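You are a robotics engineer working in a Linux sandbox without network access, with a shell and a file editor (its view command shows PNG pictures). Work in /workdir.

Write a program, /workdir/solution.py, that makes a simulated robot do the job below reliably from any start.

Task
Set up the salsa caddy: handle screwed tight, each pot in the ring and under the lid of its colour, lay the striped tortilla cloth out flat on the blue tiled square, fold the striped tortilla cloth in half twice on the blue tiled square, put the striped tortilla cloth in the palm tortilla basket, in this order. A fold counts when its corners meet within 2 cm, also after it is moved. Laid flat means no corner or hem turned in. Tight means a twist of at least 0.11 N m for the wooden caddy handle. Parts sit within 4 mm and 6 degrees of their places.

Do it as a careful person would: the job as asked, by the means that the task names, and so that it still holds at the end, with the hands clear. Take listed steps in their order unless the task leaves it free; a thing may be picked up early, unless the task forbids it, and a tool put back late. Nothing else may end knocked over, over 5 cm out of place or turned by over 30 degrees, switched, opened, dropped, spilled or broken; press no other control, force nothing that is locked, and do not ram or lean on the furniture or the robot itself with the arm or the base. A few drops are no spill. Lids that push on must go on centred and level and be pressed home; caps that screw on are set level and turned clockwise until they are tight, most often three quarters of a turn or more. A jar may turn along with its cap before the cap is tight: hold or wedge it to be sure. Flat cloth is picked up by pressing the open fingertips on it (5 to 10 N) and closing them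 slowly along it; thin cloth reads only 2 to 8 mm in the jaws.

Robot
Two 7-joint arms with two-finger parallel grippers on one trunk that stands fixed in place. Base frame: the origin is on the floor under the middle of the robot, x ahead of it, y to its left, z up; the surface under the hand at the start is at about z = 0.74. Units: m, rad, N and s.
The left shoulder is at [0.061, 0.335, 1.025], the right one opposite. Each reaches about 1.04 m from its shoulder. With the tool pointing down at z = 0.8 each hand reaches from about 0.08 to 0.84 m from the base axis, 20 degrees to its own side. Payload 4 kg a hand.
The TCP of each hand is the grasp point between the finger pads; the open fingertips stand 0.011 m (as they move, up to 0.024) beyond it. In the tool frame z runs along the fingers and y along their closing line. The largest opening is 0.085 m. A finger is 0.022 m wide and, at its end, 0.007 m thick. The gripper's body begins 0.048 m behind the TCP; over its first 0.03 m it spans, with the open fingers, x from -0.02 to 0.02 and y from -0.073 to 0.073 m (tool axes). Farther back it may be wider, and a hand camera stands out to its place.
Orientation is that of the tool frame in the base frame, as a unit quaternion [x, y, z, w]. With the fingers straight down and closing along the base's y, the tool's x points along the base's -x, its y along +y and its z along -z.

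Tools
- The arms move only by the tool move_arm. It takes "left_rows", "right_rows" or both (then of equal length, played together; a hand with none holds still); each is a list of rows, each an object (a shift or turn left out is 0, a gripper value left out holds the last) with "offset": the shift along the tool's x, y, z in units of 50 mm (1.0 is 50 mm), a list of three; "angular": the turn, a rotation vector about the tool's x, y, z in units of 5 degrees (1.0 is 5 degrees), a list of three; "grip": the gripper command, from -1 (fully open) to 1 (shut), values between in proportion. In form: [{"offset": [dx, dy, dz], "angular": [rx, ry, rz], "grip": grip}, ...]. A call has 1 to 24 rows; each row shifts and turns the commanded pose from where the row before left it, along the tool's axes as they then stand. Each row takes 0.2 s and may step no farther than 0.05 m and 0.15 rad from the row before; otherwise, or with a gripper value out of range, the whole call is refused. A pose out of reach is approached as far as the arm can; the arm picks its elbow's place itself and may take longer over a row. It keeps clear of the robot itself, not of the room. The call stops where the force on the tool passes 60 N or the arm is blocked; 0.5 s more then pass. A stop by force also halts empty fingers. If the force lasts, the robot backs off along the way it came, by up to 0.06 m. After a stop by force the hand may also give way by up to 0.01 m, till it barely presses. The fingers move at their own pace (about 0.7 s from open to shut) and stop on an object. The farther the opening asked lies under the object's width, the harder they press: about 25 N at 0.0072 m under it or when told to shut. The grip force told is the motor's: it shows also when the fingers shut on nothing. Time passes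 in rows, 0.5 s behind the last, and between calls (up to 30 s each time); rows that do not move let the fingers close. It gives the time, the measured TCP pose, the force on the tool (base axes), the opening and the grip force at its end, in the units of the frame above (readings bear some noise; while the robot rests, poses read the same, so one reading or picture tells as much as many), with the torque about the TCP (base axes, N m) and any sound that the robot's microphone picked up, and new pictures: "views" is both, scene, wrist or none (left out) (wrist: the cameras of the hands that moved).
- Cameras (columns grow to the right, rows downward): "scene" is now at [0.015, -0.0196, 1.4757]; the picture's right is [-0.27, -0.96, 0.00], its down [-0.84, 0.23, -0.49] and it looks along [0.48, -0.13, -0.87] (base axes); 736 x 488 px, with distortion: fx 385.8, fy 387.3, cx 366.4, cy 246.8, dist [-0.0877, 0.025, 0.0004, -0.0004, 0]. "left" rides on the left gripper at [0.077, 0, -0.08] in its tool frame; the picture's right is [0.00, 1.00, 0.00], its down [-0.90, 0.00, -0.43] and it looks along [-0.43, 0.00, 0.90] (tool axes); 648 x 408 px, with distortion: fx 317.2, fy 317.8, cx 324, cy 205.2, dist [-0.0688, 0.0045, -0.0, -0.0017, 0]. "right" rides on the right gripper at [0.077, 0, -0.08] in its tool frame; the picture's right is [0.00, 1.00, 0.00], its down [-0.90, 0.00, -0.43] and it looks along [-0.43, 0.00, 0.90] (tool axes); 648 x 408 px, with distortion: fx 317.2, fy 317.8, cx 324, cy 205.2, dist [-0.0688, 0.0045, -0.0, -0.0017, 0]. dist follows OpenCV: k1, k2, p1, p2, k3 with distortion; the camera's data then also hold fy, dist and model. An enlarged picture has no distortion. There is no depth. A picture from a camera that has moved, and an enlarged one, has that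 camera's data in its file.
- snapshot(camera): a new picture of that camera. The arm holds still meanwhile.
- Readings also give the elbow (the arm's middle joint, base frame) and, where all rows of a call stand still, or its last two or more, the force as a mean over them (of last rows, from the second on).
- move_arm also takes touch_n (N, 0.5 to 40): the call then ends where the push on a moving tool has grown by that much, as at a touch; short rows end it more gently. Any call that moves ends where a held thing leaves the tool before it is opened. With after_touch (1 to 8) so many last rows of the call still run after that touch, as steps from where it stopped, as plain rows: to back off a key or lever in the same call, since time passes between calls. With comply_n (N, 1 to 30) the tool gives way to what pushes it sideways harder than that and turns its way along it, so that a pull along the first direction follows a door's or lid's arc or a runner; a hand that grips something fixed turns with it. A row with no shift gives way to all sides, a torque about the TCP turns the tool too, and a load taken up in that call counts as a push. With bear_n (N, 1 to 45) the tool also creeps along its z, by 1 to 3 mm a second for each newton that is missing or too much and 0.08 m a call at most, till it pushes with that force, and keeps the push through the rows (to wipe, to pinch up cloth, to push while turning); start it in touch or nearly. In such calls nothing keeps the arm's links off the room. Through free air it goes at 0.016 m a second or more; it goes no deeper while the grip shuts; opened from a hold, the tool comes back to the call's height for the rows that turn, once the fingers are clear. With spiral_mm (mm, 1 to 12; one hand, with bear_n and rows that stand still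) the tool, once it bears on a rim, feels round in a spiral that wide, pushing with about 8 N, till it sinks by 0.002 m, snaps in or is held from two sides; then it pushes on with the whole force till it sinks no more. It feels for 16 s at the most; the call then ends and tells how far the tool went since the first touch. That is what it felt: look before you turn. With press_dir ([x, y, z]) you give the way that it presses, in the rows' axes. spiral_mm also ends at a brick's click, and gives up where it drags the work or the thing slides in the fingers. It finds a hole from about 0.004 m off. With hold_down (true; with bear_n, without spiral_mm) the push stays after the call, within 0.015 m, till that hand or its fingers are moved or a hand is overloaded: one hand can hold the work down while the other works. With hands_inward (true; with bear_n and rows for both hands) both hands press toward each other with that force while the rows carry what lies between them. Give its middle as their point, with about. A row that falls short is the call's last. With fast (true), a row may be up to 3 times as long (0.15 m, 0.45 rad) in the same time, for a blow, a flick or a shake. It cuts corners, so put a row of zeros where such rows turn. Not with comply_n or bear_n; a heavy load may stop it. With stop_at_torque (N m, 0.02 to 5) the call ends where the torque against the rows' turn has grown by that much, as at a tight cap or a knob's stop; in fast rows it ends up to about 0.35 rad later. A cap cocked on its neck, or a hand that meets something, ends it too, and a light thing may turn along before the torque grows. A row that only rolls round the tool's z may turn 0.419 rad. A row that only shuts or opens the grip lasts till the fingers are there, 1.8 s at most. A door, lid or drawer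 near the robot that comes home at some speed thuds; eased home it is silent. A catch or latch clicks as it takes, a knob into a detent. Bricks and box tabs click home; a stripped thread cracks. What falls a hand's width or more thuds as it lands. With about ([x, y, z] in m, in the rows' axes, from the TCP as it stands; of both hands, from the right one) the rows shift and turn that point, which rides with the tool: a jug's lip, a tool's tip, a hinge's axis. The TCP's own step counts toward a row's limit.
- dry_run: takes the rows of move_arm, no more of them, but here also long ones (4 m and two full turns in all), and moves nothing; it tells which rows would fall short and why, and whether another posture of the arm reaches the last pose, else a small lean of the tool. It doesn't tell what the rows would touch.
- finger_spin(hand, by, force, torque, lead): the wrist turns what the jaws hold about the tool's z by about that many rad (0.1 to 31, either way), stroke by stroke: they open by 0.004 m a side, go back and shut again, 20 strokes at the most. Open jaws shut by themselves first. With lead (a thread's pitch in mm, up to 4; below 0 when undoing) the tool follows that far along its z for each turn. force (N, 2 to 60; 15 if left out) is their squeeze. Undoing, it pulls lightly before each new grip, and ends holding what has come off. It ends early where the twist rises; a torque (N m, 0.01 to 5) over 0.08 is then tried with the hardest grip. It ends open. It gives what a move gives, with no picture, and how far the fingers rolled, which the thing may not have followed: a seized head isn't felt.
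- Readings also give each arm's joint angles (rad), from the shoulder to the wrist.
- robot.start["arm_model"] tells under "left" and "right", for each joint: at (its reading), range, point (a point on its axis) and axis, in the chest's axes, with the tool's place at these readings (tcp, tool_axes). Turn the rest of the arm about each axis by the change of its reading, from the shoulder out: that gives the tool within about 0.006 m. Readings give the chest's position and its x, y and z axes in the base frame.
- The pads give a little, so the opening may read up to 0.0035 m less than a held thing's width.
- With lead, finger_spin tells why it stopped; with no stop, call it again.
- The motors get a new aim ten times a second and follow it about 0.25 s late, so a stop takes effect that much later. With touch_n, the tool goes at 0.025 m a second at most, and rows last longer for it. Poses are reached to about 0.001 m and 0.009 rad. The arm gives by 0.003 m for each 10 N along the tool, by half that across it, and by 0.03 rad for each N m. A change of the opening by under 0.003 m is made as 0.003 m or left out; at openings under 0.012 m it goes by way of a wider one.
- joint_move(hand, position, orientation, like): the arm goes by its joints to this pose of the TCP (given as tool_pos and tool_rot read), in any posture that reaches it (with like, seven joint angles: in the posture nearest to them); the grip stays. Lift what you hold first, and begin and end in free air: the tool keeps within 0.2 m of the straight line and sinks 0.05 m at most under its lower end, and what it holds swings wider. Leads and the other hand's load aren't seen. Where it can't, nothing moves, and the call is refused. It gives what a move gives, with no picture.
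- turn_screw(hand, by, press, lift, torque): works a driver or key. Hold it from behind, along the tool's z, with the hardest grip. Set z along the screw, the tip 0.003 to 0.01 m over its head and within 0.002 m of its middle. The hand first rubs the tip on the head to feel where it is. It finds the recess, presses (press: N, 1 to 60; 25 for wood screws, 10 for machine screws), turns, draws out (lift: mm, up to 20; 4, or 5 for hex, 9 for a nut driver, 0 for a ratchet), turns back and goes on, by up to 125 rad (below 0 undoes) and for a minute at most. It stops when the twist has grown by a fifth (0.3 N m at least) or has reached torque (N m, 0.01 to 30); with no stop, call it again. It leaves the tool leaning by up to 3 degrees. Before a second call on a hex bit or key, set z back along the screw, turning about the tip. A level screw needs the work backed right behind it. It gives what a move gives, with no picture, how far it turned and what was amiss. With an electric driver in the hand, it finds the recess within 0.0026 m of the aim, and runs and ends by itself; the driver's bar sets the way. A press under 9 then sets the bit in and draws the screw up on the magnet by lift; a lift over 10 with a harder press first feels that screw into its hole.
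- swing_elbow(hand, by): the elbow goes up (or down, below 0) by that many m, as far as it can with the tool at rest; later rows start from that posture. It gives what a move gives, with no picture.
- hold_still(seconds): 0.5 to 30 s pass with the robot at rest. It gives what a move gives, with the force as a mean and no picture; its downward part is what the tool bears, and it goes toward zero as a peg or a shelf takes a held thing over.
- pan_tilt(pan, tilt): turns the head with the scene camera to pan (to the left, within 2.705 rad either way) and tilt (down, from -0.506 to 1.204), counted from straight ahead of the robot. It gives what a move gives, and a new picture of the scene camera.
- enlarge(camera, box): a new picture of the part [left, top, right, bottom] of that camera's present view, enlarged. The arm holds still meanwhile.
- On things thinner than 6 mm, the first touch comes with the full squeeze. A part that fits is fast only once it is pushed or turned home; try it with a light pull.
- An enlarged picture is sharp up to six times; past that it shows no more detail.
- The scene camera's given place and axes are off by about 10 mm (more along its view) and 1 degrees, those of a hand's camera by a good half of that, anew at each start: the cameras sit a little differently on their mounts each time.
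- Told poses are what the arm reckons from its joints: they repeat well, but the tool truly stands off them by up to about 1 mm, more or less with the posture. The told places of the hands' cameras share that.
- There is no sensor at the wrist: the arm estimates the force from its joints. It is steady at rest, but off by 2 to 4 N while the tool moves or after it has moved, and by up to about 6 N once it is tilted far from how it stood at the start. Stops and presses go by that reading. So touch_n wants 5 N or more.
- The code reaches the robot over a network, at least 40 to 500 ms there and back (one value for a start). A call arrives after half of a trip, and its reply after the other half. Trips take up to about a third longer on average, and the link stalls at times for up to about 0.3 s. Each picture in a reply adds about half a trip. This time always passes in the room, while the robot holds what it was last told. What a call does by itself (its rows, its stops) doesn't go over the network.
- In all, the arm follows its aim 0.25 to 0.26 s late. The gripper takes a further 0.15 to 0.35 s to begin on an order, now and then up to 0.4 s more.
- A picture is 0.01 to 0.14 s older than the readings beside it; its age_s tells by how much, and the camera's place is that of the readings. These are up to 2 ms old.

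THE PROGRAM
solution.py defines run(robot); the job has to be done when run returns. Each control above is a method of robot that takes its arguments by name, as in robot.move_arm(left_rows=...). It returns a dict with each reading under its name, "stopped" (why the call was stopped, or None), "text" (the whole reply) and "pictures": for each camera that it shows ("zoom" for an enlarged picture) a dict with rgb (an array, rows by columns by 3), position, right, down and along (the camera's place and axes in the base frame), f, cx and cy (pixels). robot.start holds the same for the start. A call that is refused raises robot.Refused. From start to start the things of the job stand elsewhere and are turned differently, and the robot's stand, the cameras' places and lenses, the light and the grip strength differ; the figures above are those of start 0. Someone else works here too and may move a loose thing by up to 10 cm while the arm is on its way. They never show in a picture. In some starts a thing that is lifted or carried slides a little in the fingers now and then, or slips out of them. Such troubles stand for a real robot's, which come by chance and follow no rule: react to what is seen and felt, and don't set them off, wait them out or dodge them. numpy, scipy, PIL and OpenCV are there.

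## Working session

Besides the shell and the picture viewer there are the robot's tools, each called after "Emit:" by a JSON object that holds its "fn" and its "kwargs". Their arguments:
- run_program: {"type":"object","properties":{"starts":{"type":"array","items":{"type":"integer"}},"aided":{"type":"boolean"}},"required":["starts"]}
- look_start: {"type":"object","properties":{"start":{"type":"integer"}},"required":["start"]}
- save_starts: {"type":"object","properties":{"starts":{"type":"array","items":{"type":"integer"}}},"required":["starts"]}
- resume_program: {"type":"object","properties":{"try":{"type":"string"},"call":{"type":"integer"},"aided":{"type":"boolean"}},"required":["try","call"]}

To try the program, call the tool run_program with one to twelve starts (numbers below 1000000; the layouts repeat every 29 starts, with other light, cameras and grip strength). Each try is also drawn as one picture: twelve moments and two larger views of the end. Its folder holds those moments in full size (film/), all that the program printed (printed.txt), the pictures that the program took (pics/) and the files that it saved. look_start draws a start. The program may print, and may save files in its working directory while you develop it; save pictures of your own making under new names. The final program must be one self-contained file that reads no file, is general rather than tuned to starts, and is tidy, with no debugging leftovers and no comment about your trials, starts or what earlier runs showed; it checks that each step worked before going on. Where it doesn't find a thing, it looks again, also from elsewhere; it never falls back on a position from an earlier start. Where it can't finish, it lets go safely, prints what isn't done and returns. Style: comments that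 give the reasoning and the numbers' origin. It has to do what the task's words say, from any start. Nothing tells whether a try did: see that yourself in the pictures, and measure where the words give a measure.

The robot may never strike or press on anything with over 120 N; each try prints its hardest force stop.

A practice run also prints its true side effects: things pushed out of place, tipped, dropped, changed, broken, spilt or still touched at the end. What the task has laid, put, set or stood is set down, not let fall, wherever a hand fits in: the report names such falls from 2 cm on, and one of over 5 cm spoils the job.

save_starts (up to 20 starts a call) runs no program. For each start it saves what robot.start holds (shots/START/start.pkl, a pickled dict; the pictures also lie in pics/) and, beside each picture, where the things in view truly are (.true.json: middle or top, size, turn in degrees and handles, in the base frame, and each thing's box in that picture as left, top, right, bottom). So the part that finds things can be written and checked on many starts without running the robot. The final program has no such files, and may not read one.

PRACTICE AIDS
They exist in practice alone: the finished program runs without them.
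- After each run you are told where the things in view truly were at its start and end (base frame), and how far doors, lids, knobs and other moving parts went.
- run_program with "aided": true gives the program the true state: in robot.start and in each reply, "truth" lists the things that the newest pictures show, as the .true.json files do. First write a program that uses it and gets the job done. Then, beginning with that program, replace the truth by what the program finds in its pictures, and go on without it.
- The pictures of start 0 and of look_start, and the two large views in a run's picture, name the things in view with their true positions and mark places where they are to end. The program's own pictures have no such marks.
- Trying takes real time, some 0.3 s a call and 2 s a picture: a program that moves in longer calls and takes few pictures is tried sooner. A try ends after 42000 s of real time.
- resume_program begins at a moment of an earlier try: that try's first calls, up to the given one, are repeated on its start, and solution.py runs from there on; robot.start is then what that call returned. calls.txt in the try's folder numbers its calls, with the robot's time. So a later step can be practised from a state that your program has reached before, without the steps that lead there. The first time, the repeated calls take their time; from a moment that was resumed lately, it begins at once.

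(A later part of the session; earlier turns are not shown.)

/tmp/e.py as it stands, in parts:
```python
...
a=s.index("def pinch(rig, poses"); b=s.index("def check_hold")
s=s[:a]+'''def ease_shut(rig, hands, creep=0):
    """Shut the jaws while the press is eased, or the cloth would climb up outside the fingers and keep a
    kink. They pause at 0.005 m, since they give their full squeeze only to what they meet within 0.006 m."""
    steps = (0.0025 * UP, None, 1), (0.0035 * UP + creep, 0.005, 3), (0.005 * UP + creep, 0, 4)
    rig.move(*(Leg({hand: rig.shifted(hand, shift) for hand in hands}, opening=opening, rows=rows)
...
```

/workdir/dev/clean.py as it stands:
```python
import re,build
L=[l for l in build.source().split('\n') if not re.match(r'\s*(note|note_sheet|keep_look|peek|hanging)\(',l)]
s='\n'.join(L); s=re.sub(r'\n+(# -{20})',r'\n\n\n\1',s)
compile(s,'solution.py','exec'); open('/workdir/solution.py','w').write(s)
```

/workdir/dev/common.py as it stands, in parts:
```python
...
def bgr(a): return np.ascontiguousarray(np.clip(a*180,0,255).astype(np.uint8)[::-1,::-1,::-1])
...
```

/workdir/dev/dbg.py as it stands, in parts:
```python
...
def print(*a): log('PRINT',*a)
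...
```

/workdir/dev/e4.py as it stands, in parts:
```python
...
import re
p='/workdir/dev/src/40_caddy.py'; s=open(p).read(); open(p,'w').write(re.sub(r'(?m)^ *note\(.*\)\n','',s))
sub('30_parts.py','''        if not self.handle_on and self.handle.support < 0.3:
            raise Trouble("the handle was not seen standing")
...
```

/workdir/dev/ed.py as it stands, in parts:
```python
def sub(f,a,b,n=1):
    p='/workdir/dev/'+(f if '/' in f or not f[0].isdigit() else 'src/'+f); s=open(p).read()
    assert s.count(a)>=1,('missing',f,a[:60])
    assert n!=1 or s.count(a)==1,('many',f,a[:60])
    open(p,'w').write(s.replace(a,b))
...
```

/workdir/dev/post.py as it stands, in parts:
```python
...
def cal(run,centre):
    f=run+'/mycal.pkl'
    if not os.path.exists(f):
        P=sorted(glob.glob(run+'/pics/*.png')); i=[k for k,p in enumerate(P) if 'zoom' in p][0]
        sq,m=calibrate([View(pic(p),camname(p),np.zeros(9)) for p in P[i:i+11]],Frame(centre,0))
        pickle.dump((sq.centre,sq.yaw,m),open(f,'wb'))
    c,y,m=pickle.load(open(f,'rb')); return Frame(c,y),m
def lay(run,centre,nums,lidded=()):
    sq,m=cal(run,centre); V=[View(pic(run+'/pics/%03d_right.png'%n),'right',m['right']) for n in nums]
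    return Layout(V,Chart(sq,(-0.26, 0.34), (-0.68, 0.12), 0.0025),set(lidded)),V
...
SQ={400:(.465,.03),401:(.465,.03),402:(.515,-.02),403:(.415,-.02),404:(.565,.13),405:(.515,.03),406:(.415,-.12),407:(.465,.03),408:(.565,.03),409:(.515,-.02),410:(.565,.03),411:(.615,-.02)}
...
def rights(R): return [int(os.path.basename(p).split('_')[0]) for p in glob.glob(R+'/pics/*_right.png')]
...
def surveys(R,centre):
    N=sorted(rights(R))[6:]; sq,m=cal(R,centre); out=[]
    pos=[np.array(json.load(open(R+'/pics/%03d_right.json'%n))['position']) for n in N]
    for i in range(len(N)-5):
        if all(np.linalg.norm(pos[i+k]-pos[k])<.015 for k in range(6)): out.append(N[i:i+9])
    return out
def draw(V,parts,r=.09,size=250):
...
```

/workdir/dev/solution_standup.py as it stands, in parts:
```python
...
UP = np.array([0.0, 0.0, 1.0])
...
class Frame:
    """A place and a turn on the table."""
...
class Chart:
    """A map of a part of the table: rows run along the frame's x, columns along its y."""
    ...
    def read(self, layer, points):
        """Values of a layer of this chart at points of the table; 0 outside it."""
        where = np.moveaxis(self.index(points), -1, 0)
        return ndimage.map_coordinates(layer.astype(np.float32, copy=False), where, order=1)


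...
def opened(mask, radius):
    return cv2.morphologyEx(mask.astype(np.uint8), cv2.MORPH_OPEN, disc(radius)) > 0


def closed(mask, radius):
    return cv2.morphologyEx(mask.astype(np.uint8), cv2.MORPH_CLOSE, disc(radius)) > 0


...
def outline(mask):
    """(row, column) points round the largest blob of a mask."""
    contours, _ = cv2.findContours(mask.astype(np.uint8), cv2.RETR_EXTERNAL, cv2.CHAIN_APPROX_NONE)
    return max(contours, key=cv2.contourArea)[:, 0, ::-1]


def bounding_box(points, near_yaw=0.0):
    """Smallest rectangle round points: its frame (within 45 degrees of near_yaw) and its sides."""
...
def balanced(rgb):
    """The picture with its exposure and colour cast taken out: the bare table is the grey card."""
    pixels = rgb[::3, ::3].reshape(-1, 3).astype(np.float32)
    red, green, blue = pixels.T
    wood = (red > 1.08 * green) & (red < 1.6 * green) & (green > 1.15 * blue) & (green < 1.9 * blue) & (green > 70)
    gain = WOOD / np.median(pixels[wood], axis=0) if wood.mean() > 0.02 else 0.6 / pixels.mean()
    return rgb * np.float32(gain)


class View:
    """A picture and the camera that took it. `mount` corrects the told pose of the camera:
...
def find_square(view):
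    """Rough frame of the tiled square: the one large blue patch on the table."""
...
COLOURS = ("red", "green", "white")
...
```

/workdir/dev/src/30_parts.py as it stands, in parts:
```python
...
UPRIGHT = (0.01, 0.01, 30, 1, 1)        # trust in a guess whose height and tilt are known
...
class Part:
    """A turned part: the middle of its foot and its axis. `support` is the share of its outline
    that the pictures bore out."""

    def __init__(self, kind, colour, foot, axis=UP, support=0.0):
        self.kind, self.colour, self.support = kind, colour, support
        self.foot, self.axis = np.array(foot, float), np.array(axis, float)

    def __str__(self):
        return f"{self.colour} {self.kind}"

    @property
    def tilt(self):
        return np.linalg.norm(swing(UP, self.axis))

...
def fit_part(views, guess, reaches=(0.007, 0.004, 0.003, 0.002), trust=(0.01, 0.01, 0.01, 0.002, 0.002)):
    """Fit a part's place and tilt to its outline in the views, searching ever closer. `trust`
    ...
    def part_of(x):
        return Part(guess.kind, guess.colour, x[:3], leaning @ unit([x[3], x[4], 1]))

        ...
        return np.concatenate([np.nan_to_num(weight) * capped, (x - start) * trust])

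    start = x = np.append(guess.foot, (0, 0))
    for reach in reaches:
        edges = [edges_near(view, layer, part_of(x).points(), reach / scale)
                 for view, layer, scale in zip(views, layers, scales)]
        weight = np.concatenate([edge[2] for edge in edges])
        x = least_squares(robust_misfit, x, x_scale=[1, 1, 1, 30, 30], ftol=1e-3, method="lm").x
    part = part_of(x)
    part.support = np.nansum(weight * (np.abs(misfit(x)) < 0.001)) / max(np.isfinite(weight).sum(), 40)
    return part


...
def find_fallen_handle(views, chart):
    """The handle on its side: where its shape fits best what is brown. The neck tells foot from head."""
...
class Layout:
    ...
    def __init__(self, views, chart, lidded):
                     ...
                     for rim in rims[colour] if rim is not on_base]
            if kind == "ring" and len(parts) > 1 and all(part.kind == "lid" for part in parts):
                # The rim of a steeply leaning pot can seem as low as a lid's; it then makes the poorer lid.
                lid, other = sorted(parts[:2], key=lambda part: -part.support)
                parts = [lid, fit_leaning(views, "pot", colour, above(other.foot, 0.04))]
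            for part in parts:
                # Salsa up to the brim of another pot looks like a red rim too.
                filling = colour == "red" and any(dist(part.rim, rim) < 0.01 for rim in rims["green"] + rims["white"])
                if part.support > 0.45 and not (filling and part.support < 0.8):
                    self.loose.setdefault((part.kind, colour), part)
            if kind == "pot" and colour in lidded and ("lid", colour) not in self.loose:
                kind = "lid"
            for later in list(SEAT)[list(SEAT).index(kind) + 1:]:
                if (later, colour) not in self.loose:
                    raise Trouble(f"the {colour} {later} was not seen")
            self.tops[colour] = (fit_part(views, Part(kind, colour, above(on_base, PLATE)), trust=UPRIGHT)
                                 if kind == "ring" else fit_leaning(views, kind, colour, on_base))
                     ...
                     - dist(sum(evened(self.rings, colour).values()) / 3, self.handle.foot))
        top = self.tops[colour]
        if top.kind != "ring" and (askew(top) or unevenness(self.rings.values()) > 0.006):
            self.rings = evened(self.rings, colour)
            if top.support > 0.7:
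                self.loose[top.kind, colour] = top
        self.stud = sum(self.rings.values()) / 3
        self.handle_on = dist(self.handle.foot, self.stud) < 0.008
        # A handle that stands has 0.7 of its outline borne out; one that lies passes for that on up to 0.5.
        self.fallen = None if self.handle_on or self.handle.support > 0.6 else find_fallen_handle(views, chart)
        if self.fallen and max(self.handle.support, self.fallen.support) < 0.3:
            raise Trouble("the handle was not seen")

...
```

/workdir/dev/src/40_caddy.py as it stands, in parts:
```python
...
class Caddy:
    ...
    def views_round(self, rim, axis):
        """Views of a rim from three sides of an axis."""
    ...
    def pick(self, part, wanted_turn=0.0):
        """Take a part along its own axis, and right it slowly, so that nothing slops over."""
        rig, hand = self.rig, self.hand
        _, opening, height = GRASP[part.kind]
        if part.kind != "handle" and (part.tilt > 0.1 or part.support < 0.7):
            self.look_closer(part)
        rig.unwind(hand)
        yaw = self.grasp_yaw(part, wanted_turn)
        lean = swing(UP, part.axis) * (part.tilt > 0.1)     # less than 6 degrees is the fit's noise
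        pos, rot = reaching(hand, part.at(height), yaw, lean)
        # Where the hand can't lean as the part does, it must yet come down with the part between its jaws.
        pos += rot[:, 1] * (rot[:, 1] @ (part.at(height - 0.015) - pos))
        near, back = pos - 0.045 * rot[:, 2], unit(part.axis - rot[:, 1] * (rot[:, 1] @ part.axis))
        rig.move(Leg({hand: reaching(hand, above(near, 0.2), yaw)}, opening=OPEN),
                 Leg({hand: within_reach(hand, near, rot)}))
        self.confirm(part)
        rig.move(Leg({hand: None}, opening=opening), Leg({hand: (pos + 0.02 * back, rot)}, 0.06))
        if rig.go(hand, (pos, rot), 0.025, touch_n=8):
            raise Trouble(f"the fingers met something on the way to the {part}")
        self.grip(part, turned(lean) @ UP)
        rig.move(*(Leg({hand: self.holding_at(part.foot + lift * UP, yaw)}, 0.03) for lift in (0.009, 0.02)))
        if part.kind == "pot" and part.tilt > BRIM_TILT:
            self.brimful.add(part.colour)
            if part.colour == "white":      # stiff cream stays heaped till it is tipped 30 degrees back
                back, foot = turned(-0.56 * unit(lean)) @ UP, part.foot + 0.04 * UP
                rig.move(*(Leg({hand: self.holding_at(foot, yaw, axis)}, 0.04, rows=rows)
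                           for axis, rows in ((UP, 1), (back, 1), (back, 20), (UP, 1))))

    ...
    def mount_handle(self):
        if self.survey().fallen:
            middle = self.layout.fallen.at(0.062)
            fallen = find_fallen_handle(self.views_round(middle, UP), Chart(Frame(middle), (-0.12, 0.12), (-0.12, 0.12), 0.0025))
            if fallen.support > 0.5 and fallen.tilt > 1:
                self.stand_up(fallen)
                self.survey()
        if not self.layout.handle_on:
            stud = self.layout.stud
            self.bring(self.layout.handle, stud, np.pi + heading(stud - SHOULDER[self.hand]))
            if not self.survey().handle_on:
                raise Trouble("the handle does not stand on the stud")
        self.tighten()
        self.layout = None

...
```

```bash
cd /workdir/dev; cat > t1.py <<'E'
from post import *
R='/workdir/runs/137_start429'
ims=[];row=[]
for n in (0,5,6,7,8):
    v=View(pic(R+'/pics/%03d_scene.png'%n),'scene')
    chart = Chart(Frame((0, 0)), (0.1, 1.1), (-0.7, 0.7), 0.004)
    rgb, seen = v.draw(chart)
    red, green, blue = np.moveaxis(rgb, -1, 0)
    print(n,'gain',(v.rgb[100,100]/v.picture['rgb'][100,100]*255))
    r=[cv2.resize(v.picture['rgb'][:,:,::-1],(377,rgb.shape[0])),bgr(rgb)]
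    for b in (1.25,1.05,.9):
        mask = seen & (blue > b * red + 0.015) & (green > (0.65 + 0.3 * b) * red)
        m2=opened(closed(mask, 3), 12)
        r.append(bgr(np.dstack([mask,m2,m2]).astype(float)))
        labels, count = ndimage.label(m2)
        print('  ',b,[bounding_box(chart.xy[labels == l])[1] for l in range(1,count+1)])
    ims.append(np.hstack(r))
cv2.imwrite('/tmp/a.png',np.vstack(ims))
E
timeout 100 python3 t1.py
cat > t2.py <<'E'
from post import *
SQ.update({428:(.465,-.02),423:(.415,-.12),427:(.415,-.12),435:(.415,-.12),425:(.415,.03),426:(.465,.03),436:(.465,.03),437:(.565,.03),438:(.515,-.02)})
T={412:(.546,-.078),425:(.546,-.032),428:(.545,-.039),435:(.493,-.133),436:(.544,-.035),437:(.644,.018)}
s=int(sys.argv[1]);R='/workdir/runs/137_start%d'%s
S=surveys(R,SQ[s]); N=sorted(rights(R))
nums=S[-1][:6]
L,V=lay(R,SQ[s],nums)
sq,m=cal(R,SQ[s]); c=View(pic(R+'/pics/%03d_right.png'%N[-1]),'right',m['right'])
again=fit_part([c],L.handle,(0.005, 0.003, 0.002), (0.3, 0.3, *UPRIGHT[2:]))
print(s,'true',T[s],'handle',L.handle.foot,round(L.handle.support,2),'fallen',L.fallen,'again',again.foot,round(again.support,2))
cv2.imwrite('/tmp/h%d.png'%s,draw(V+[c],[L.handle],size=220))
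E
for s in 412 425 428 435 436 437; do timeout 150 python3 t2.py $s & done; wait; python3 -c "
import cv2,numpy as np
cv2.imwrite('/tmp/b.png',np.vstack([cv2.imread('/tmp/h%d.png'%s) for s in (412,425,428,435,437)]))"
```

```text
0 gain [1.424 1.424 1.424]
   1.25 [array([0.072, 0.376]), array([0.072, 0.476]), array([0.336, 0.452]), array([0.178, 0.136]), array([0.141, 0.189]), array([0.197, 0.368]), array([0.107, 0.127]), array([0.096, 0.1  ]), array([0.104, 0.108])]
   1.05 [array([0.388, 1.396]), array([0.344, 0.46 ]), array([0.182, 0.143]), array([0.148, 0.188]), array([0.14 , 0.107]), array([0.524, 0.836]), array([0.213, 0.366])]
   0.9 [array([0.996, 1.396]), array([0.156, 0.196]), array([0.157, 0.112]), array([0.218, 0.375])]
5 gain [1.474 1.474 1.474]
   1.25 [array([0.076, 0.68 ]), array([0.048, 0.188]), array([0.34 , 0.448]), array([0.178, 0.136]), array([0.14, 0.18]), array([0.108, 0.116]), array([0.11 , 0.127])]
   1.05 [array([0.368, 1.396]), array([0.34 , 0.456]), array([0.192, 0.136]), array([0.148, 0.188]), array([0.136, 0.104]), array([0.536, 0.836])]
   0.9 [array([0.996, 1.396]), array([0.358, 0.66 ]), array([0.154, 0.194]), array([0.15 , 0.112]), array([0.136, 0.08 ])]
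6 gain [1.481 1.481 1.481]
   1.25 [array([0.068, 0.204]), array([0.336, 0.452]), array([0.178, 0.138]), array([0.142, 0.189]), array([0.132, 0.096]), array([0.107, 0.124]), array([0.116, 0.12 ])]
   1.05 [array([0.084, 0.216]), array([0.384, 0.536]), array([0.34, 0.46]), array([0.177, 0.145]), array([0.148, 0.188]), array([0.131, 0.104]), array([0.556, 0.852])]
   0.9 [array([0.996, 0.856]), array([0.356, 0.656]), array([0.156, 0.2  ]), array([0.153, 0.11 ])]
7 gain [1.601 1.601 1.601]
   1.25 [array([0.076, 0.7  ]), array([0.344, 0.452]), array([0.182, 0.136]), array([0.14 , 0.188]), array([0.104, 0.048]), array([0.124, 0.128]), array([0.113, 0.13 ])]
   1.05 [array([0.128, 0.756]), array([0.344, 0.46 ]), array([0.186, 0.143]), array([0.148, 0.188]), array([0.136, 0.104]), array([0.372, 0.776]), array([0.104, 0.052])]
   0.9 [array([0.528, 0.928]), array([0.156, 0.196]), array([0.163, 0.112]), array([0.376, 0.784]), array([0.104, 0.052])]
8 gain [1.437 1.437 1.437]
   1.25 [array([0.336, 0.456]), array([0.18 , 0.136]), array([0.14 , 0.184]), array([0.1  , 0.048]), array([0.108, 0.116]), array([0.105, 0.116])]
   1.05 [array([0.3 , 0.18]), array([0.34, 0.46]), array([0.192, 0.133]), array([0.146, 0.19 ]), array([0.136, 0.105]), array([0.52 , 0.832])]
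   0.9 [array([0.908, 0.836]), array([0.365, 0.665]), array([0.152, 0.196]), array([0.153, 0.112])]
428 true (0.545, -0.039) handle [ 0.545 -0.034  0.733] 0.87 fallen None again [ 0.545 -0.033  0.733] 0.12
425 true (0.546, -0.032) handle [ 0.547 -0.029  0.735] 1.0 fallen None again [ 0.543 -0.034  0.735] 0.85
437 true (0.644, 0.018) handle [0.644 0.021 0.736] 0.83 fallen None again [0.642 0.016 0.736] 0.7
412 true (0.546, -0.078) handle [ 0.545 -0.075  0.734] 1.0 fallen None again [ 0.542 -0.081  0.734] 0.83
435 true (0.493, -0.133) handle [ 0.492 -0.131  0.736] 0.9 fallen None again [ 0.49  -0.135  0.736] 0.9
436 true (0.544, -0.035) handle [ 0.544 -0.031  0.734] 0.98 fallen None again [ 0.541 -0.037  0.734] 0.92
```

View /tmp/a.png

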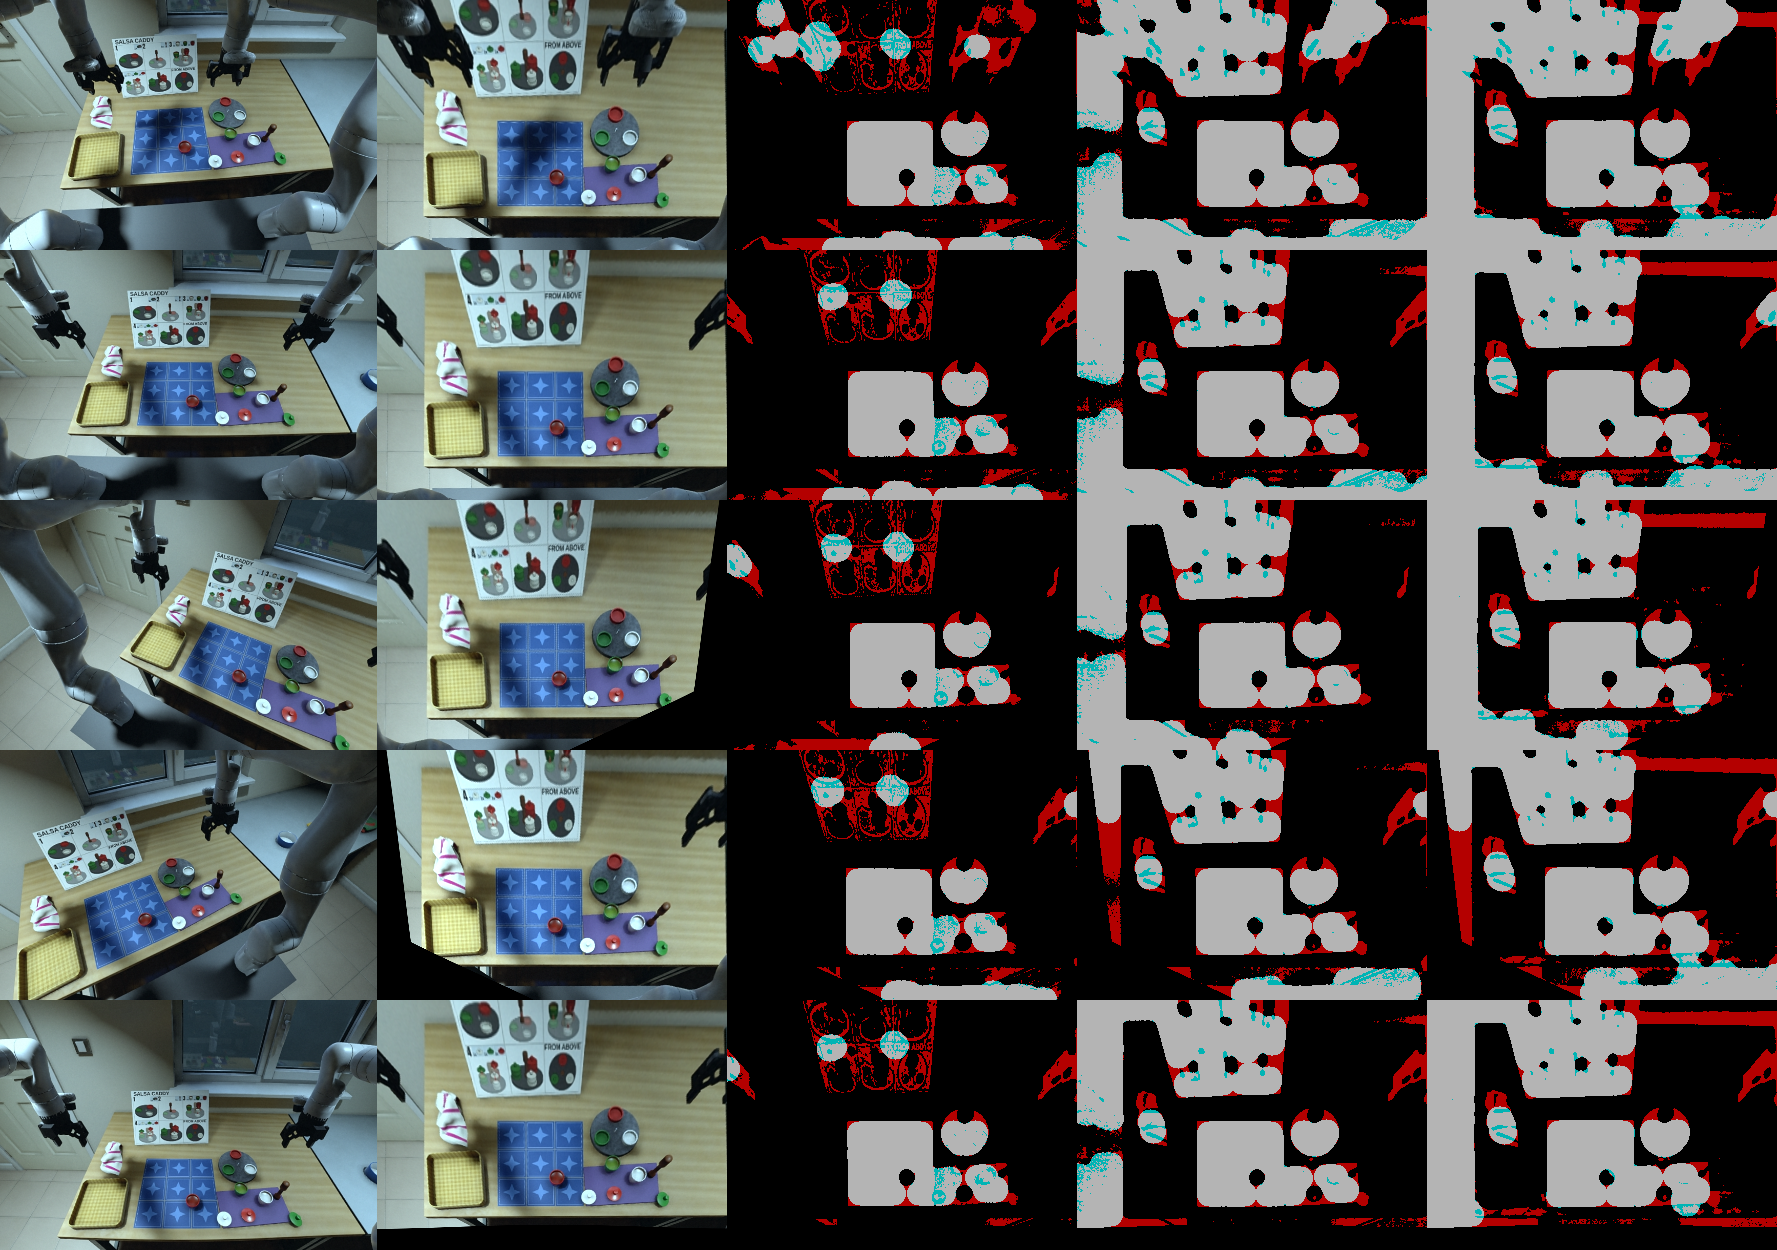

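View /tmp/b.png

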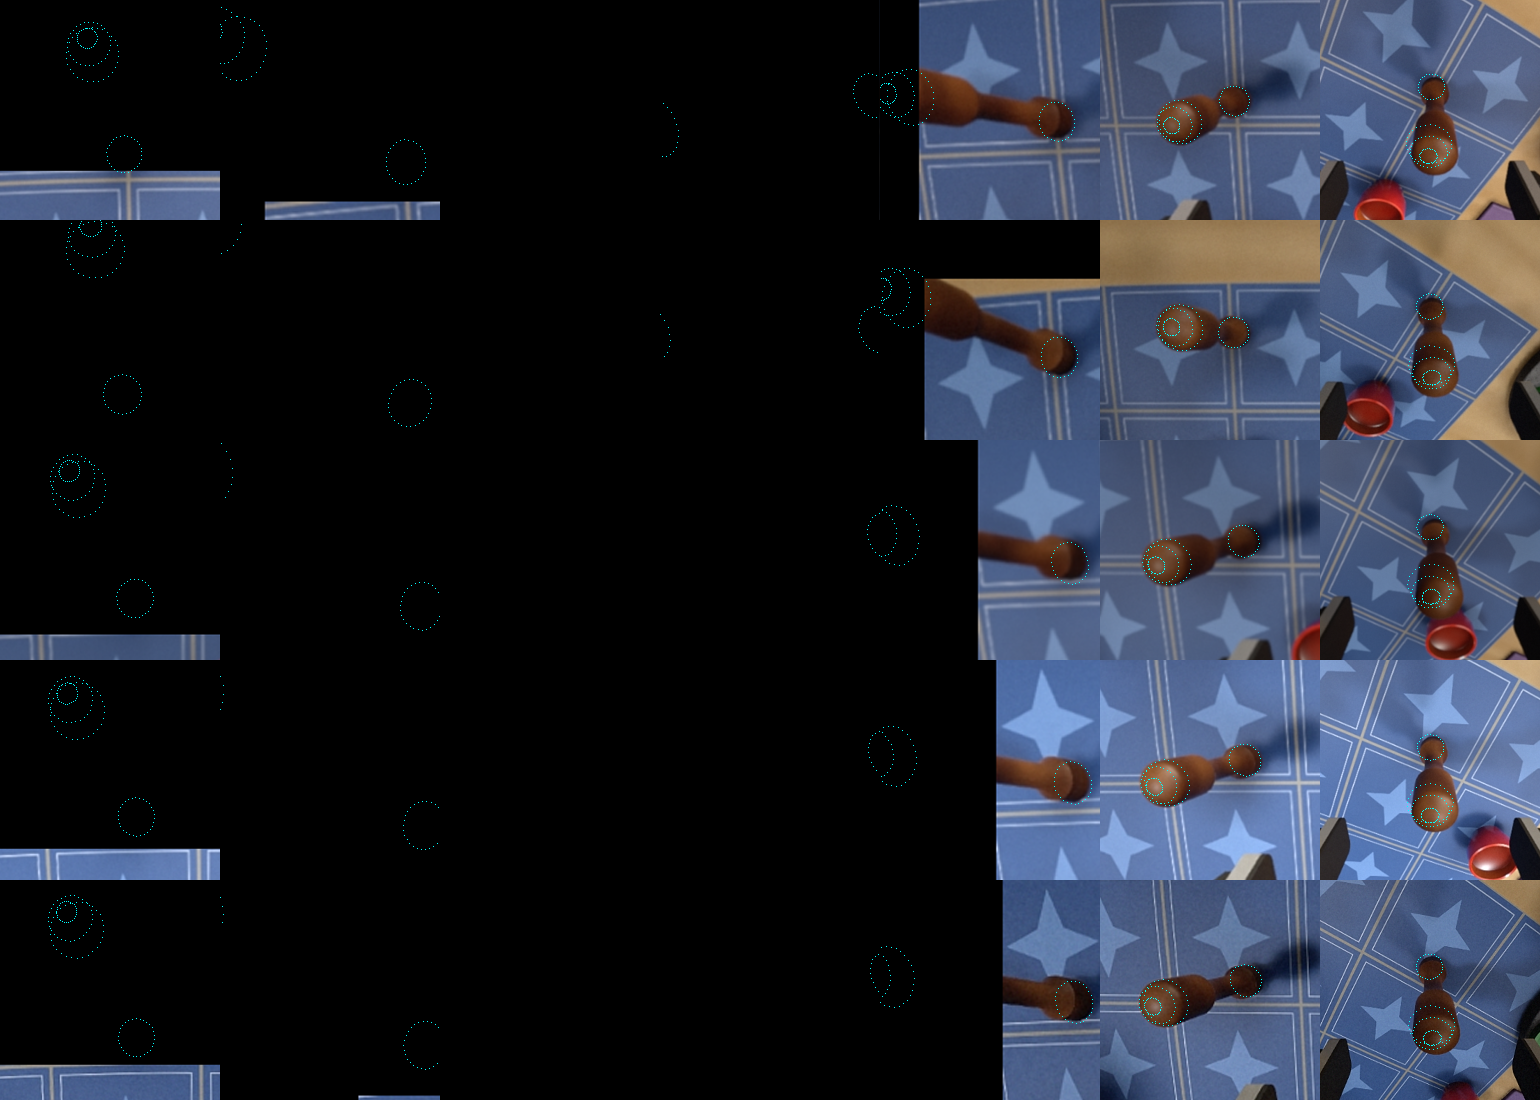

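```bash
cd /workdir/dev; cat > e1.py <<'E'
from ed import *
sub('30_parts.py','''    """A turned part: the middle of its foot and its axis. `support` is the share of its outline
    that the pictures bore out."""

    def __init__(self, kind, colour, foot, axis=UP, support=0.0):
        self.kind, self.colour, self.support = kind, colour, support
''','''    """A turned part: the middle of its foot and its axis. `sightings` counts the pictures that it was
    fitted to, and `support` is the share of its outline that they bore out."""

    def __init__(self, kind, colour, foot, axis=UP, support=0.0):
        self.kind, self.colour, self.support, self.sightings = kind, colour, support, 0
''')
sub('30_parts.py','''    part = part_of(x)
    part.support =''','''    part = part_of(x)
    part.sightings = len(views)
    part.support =''')
sub('30_parts.py','''                if part.support > 0.45 and not (filling and part.support < 0.8):''','''                # Glare on the table passes for a white rim on up to 0.56, which must not outweigh a lid that was set on.
                if part.support > (0.7 if colour in lidded else 0.45) and not (filling and part.support < 0.8):''')
sub('30_parts.py','''        # A handle that stands has 0.7 of its outline borne out; one that lies passes for that on up to 0.5.''','''        # A handle that lies passes for a standing one on up to 0.5 of the outline.''')
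sub('40_caddy.py','''        if part.kind != "handle" and (part.tilt > 0.1 or part.support < 0.7):''','''        if part.sightings < 2 or part.kind != "handle" and (part.tilt > 0.1 or part.support < 0.7):''')
sub('40_caddy.py','''            fallen = find_fallen_handle(self.views_round(middle, UP), Chart(Frame(middle), (-0.12, 0.12), (-0.12, 0.12), 0.0025))
''','''            chart = Chart(Frame(middle), (-0.12, 0.12), (-0.12, 0.12), 0.0025)
            fallen = find_fallen_handle(self.views_round(middle, UP), chart)
''')
E
python3 e1.py
cat > t3.py <<'E'
import cv2,glob,numpy as np,re
from multiprocessing import Pool
fs={}
for p in glob.glob('/workdir/runs/*/pics/000_*.png')+glob.glob('/workdir/shots/*/pics/000_*.png'):
    m=re.search(r'(?:start|shots/)(\d+)/pics/000_(\w+)\.png',p)
    if m and m[2] in('scene','left','right'): fs[int(m[1]),m[2]]=p
def f(k):
    px=cv2.imread(fs[k])[::3,::3,::-1].reshape(-1,3).astype(np.float32); r,g,b=px.T; out=[]
    for lo in (1.08,1.0,.93):
        w=(r>lo*g)&(r<1.6*g)&(g>1.15*b)&(g<1.9*b)&(g>70)
        m=np.median(px[w],axis=0) if w.any() else np.ones(3)
        out+=[w.mean(),m[0]/m[1],m[1]/m[2],m[1]]
    return out
K=sorted(fs); A=np.array(Pool(8).map(f,K))
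np.set_printoptions(precision=2,suppress=True,linewidth=200)
print(len(K))
for cam in('scene','left','right'):
    s=np.array([k[1]==cam for k in K]); print(cam,'r/g pct',np.percentile(A[s,9],[0,1,5,25,50,75,95,99,100]),'g/b',np.percentile(A[s,10],[0,1,5,50,95,99,100]))
o=np.argsort(A[:,0]/np.maximum(A[:,8],1e-3))
for i in o[:25]: print(K[i],A[i])
for i,k in enumerate(K):
    if k[0]==429: print(k,A[i])
E
timeout 200 python3 t3.py; nproc
```

```text
546
scene r/g pct [0.96 1.07 1.1  1.14 1.17 1.2  1.24 1.26 1.27] g/b [1.2  1.22 1.23 1.29 1.38 1.43 1.46]
left r/g pct [1.12 1.13 1.17 1.2  1.22 1.25 1.3  1.35 1.4 ] g/b [1.28 1.31 1.33 1.4  1.49 1.54 1.61]
right r/g pct [1.13 1.15 1.16 1.2  1.23 1.25 1.3  1.33 1.37] g/b [1.24 1.27 1.3  1.39 1.51 1.54 1.55]
(429, 'scene') [  0.     1.26   1.24  93.     0.01   1.02   1.45  94.     0.14   0.96   1.27 152.  ]
(162, 'right') [  0.25   1.26   1.46 165.     0.32   1.26   1.44 179.     0.45   1.15   1.34 220.  ]
(410, 'scene') [  0.19   1.12   1.31 151.     0.3    1.08   1.24 143.     0.33   1.09   1.25 139.  ]
(192, 'scene') [  0.18   1.12   1.27 112.     0.28   1.07   1.22 111.     0.28   1.07   1.22 111.  ]
(37, 'scene') [  0.16   1.16   1.39 135.     0.24   1.1    1.28 122.     0.24   1.1    1.28 122.  ]
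(413, 'scene') [  0.17   1.16   1.35 152.     0.25   1.08   1.27 141.     0.25   1.08   1.27 141.  ]
(233, 'scene') [  0.27   1.16   1.38 128.     0.37   1.12   1.3  121.     0.37   1.12   1.3  121.  ]
(117, 'scene') [  0.24   1.14   1.32 133.     0.32   1.07   1.26 121.     0.32   1.07   1.26 121.  ]
(174, 'scene') [  0.29   1.12   1.24 104.     0.39   1.09   1.23 106.     0.39   1.09   1.23 106.  ]
(414, 'scene') [  0.27   1.16   1.35 120.     0.35   1.11   1.25 110.     0.35   1.11   1.25 110.  ]
(88, 'left') [  0.31   1.15   1.49 139.     0.39   1.13   1.43 133.     0.39   1.12   1.43 133.  ]
(208, 'right') [  0.41   1.2    1.29 173.     0.5    1.21   1.28 179.     0.51   1.21   1.28 181.  ]
(419, 'scene') [  0.36   1.13   1.24 158.     0.44   1.11   1.21 153.     0.44   1.11   1.21 153.  ]
(233, 'left') [  0.37   1.17   1.45 126.     0.46   1.16   1.36 122.     0.46   1.16   1.36 122.  ]
(202, 'scene') [  0.32   1.13   1.37 141.     0.39   1.14   1.36 133.     0.39   1.14   1.36 133.  ]
(426, 'scene') [  0.33   1.16   1.31 134.     0.4    1.11   1.28 134.     0.4    1.11   1.28 134.  ]
(2, 'scene') [  0.23   1.13   1.28 118.     0.29   1.11   1.26 118.     0.29   1.11   1.26 118.  ]
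(437, 'scene') [  0.15   1.14   1.34 154.     0.19   1.14   1.36 147.     0.19   1.14   1.36 147.  ]
(93, 'scene') [  0.22   1.2    1.36 132.     0.27   1.15   1.29 129.     0.27   1.15   1.29 129.  ]
(195, 'scene') [  0.16   1.17   1.41 145.     0.19   1.12   1.37 144.     0.19   1.12   1.37 144.  ]
(179, 'right') [  0.35   1.2    1.36 187.     0.41   1.2    1.34 195.     0.42   1.2    1.34 195.  ]
(175, 'scene') [  0.21   1.17   1.37 142.     0.25   1.17   1.42 131.     0.25   1.17   1.42 131.  ]
(0, 'left') [  0.35   1.16   1.4  122.     0.42   1.12   1.33 121.     0.42   1.12   1.33 121.  ]
(119, 'scene') [  0.3    1.13   1.28 111.     0.35   1.1    1.26 111.     0.35   1.1    1.26 111.  ]
(256, 'scene') [  0.29   1.13   1.29 120.     0.35   1.1    1.27 118.     0.35   1.1    1.27 118.  ]
(429, 'left') [  0.5    1.24   1.39 147.     0.5    1.24   1.39 147.     0.5    1.24   1.39 147.  ]
(429, 'right') [  0.39   1.15   1.38 130.     0.39   1.15   1.38 130.     0.39   1.15   1.38 130.  ]
(429, 'scene') [  0.     1.26   1.24  93.     0.01   1.02   1.45  94.     0.14   0.96   1.27 152.  ]
2
```

```bash
cd /workdir/dev; cat > t4.py <<'E'
import cv2,glob,numpy as np,re,random,os
from multiprocessing import Pool
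random.seed(1)
P=glob.glob('/workdir/runs/1[23]*/pics/*.png')
Z=[p for p in P if re.search('(zoom|scene).png',p)]; H=[p for p in P if re.search('(left|right).png',p)]
Z=random.sample(Z,min(900,len(Z))); H=random.sample(H,900)
def f(p):
    px=cv2.imread(p)[::4,::4,::-1].reshape(-1,3).astype(np.float32); r,g,b=px.T
    y=(r>.88*g)&(r<1.6*g)&(g>1.15*b)&(g<1.9*b)&(g>70); w=y&(r>1.08*g)
    return w.mean(),y.mean()
for L in (Z,H):
    A=np.array(Pool(2).map(f,L)); q=A[:,0]/np.maximum(A[:,1],1e-9)
    for i in np.argsort(q)[:14]: print(L[i][14:],A[i].round(3),q[i].round(2))
    print()
for d in sorted(glob.glob('/workdir/runs/1[23]*')):
    t=[os.path.getmtime(p) for p in glob.glob(d+'/pics/*.png')]
    if len(t)>150: print(d[14:],len(t),round((max(t)-min(t))/60),open(d+'/calls.txt').read().split('\n')[-2][:50])
E
timeout 200 python3 t4.py; grep -n "balanced\|picture\[" src/*.py; grep -n "zoom(" src/*.py
```

```text
137_start429/pics/019_scene.png [0.    0.165] 0.0
137_start429/pics/024_scene.png [0.    0.164] 0.0
137_start429/pics/018_scene.png [0.    0.164] 0.0
137_start429/pics/000_scene.png [0.    0.149] 0.0
137_start429/pics/017_scene.png [0.    0.158] 0.0
137_start429/pics/008_scene.png [0.    0.178] 0.0
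125_start278/pics/191_zoom.png [0.026 0.087] 0.3
125_start278/pics/195_zoom.png [0.022 0.057] 0.39
124_start278/pics/194_zoom.png [0.036 0.078] 0.46
126_start278/pics/193_zoom.png [0.027 0.058] 0.46
133_start410/pics/000_scene.png [0.192 0.331] 0.58
130_start223/pics/491_zoom.png [0.186 0.268] 0.7
123_start306/pics/039_zoom.png [0.172 0.244] 0.7
136_start413/pics/005_scene.png [0.19  0.266] 0.71

120_start218/pics/855_left.png [0.11  0.203] 0.54
133_start411/pics/073_right.png [0.275 0.488] 0.56
120_start222/pics/907_left.png [0.058 0.095] 0.61
133_start411/pics/071_right.png [0.214 0.347] 0.62
133_start411/pics/184_right.png [0.216 0.344] 0.63
133_start404/pics/041_right.png [0.336 0.523] 0.64
133_start411/pics/134_right.png [0.247 0.373] 0.66
120_start218/pics/783_left.png [0.19  0.286] 0.67
120_start215/pics/920_left.png [0.135 0.193] 0.7
120_start218/pics/665_left.png [0.223 0.31 ] 0.72
120_start223/pics/891_left.png [0.168 0.226] 0.75
120_start222/pics/530_left.png [0.186 0.25 ] 0.75
123_start278/pics/482_left.png [0.02  0.027] 0.76
133_start400/pics/191_right.png [0.381 0.491] 0.78

120_start215 205 0 1017 2483.9 s move_arm
120_start216 215 0 1128 2559.6 s move_arm
120_start218 200 0 1022 2399.2 s move_arm
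120_start220 201 0 1071 2417.7 s move_arm
120_start221 222 0 1057 2495.1 s move_arm
120_start222 185 0 970 2301.7 s move_arm
120_start223 205 0 1070 2502.9 s move_arm
120_start224 219 0 1139 2486.2 s move_arm
120_start225 228 0 1221 2665.1 s move_arm
120_start226 198 0 981 2294.2 s move_arm
120_start232 209 0 1138 2820.9 s move_arm
120_start233 228 0 1146 2507.1 s move_arm
133_start400 324 0 1983 4422.1 s joint_move
133_start403 194 0 1099 2385.7 s joint_move
133_start405 201 0 1120 2600.4 s joint_move
133_start408 220 0 1282 3017.1 s joint_move
133_start411 178 0 925 2346.3 s joint_move
src/10_camera.py:9:def balanced(rgb):
src/10_camera.py:24:        u, _, vt = np.linalg.svd(np.array([picture["right"], picture["down"], picture["along"]]).T)
src/10_camera.py:25:        self.pos = np.asarray(picture["position"]) + u @ vt @ mount[:3]
src/10_camera.py:27:        self.focal = np.array([picture["f"], picture.get("fy", picture["f"])])
src/10_camera.py:28:        self.middle = np.array([picture["cx"], picture["cy"]]) - 0.5    # from pixel edges to centres
src/10_camera.py:33:        return balanced(self.picture["rgb"])
src/20_motion.py:187:    def zoom(self, xy, radius):
src/60_cloth.py:57:        self.beside += find_board(rig.zoom(square.world((-0.08, -0.3)), 0.22), square)
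src/60_cloth.py:85:        yield self.rig.zoom(xy, 0.3)
src/60_cloth.py:100:        view = self.rig.zoom(self.square.world((0.02, 0.02)), 0.29)
src/90_main.py:14:    views = [rig.zoom(square.centre, 0.25)]
```

```bash
cd /workdir/dev; cat > e2.py <<'E'
from ed import *
sub('10_camera.py','''    wood = (red > 1.08 * green) & (red < 1.6 * green) & (green > 1.15 * blue) & (green < 1.9 * blue) & (green > 70)
''','''    yellowish = (red > 0.88 * green) & (red < 1.6 * green) & (green > 1.15 * blue) & (green < 1.9 * blue) & (green > 70)
    wood = yellowish & (red > 1.08 * green)
    if wood.sum() < 0.2 * yellowish.sum():      # a cold cast leaves the table no redder than it is green
        wood = yellowish
''')
E
python3 e2.py; cat > t1.py <<'E'
from post import *
R='/workdir/runs/137_start429'
for n in (0,5,6,7,8):
    s=find_square(View(pic(R+'/pics/%03d_scene.png'%n),'scene')); print(n,s and (s.centre,s.yaw))
SQ.update({428:(.465,-.02)})
R='/workdir/runs/136_start418'
for nums in surveys(R,SQ[418])[-3:]:
    try:
        L,V=lay(R,SQ[418],nums[:6],COLOURS); print(nums[0],{c:t.kind for c,t in L.tops.items()},list(L.loose))
    except Trouble as t: print(t)
E
timeout 100 python3 t1.py; python3 clean.py; cp ../solution.py solution_standup.py; cat tail_test.py >> ../solution.py; python3 -m py_compile ../solution.py; awk 'length>121' solution_standup.py
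```

```text
0 (array([0.444, 0.044]), 0.0)
5 (array([0.442, 0.044]), 0.0)
6 (array([0.436, 0.036]), 0.0)
7 (array([0.452, 0.05 ]), 0.0)
8 (array([0.442, 0.044]), 0.0)
334 {'red': 'lid', 'green': 'lid', 'white': 'lid'} [('lid', 'green')]
362 {'red': 'lid', 'green': 'lid', 'white': 'lid'} [('lid', 'green')]
390 {'red': 'lid', 'green': 'lid', 'white': 'lid'} [('lid', 'green')]
                count = max(count, way / (leg.speed * ROW_TIME), np.linalg.norm(change[3:]) / 0.13)     # 0.15 rad is allowed
    return {**rings, colour: (first + second) / 2 + 1.5 * RING_CIRCLE * normal * np.sign(normal @ (rings[colour] - first))}
                          (np.float32(basket.outside(small.xy) < -0.004), 1 - basket.silhouette(view, small, BASKET_HEIGHT)))
        _, best, _, place = cv2.minMaxLoc(cv2.matchTemplate(yellow, within / within.sum() - around / around.sum(), cv2.TM_CCORR))
                yield mark, places, toward(heading(along) + np.pi / 2) if hem > 0.3 else unit(self.centre - np.mean(places, axis=0))
        between = (np.linalg.norm(left[..., :3] - right[..., :3], axis=-1) - left[..., 3] - right[..., 3]).min(axis=(2, 3))
SLACK = 0.014               # a line of the cloth that is seen so much too short has a kink; a smooth one lacks up to 0.012
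        rig.move(Leg({hand: tips_at(hand, xy, 0.17, yaw)}, opening=opening), Leg({hand: tips_at(hand, xy, 0.014, yaw)}, 0.12))
                if room("left", tips_at("left", xy, 0, turn), self.blocks) > 0.012 and abs(wrist_turn("left", xy, turn)) < 2.7:
        self.trail_by_any(((xy, np.pi) for xy in [middle] + sorted(stripes[::10], key=lambda xy: dist(xy, middle))), 0.05)
        tips = sorted(sheet.tips, key=lambda tip: -tip.true - 4 * dist(tip.point, sheet.centre) + 2 * chance * luck.normal())
```

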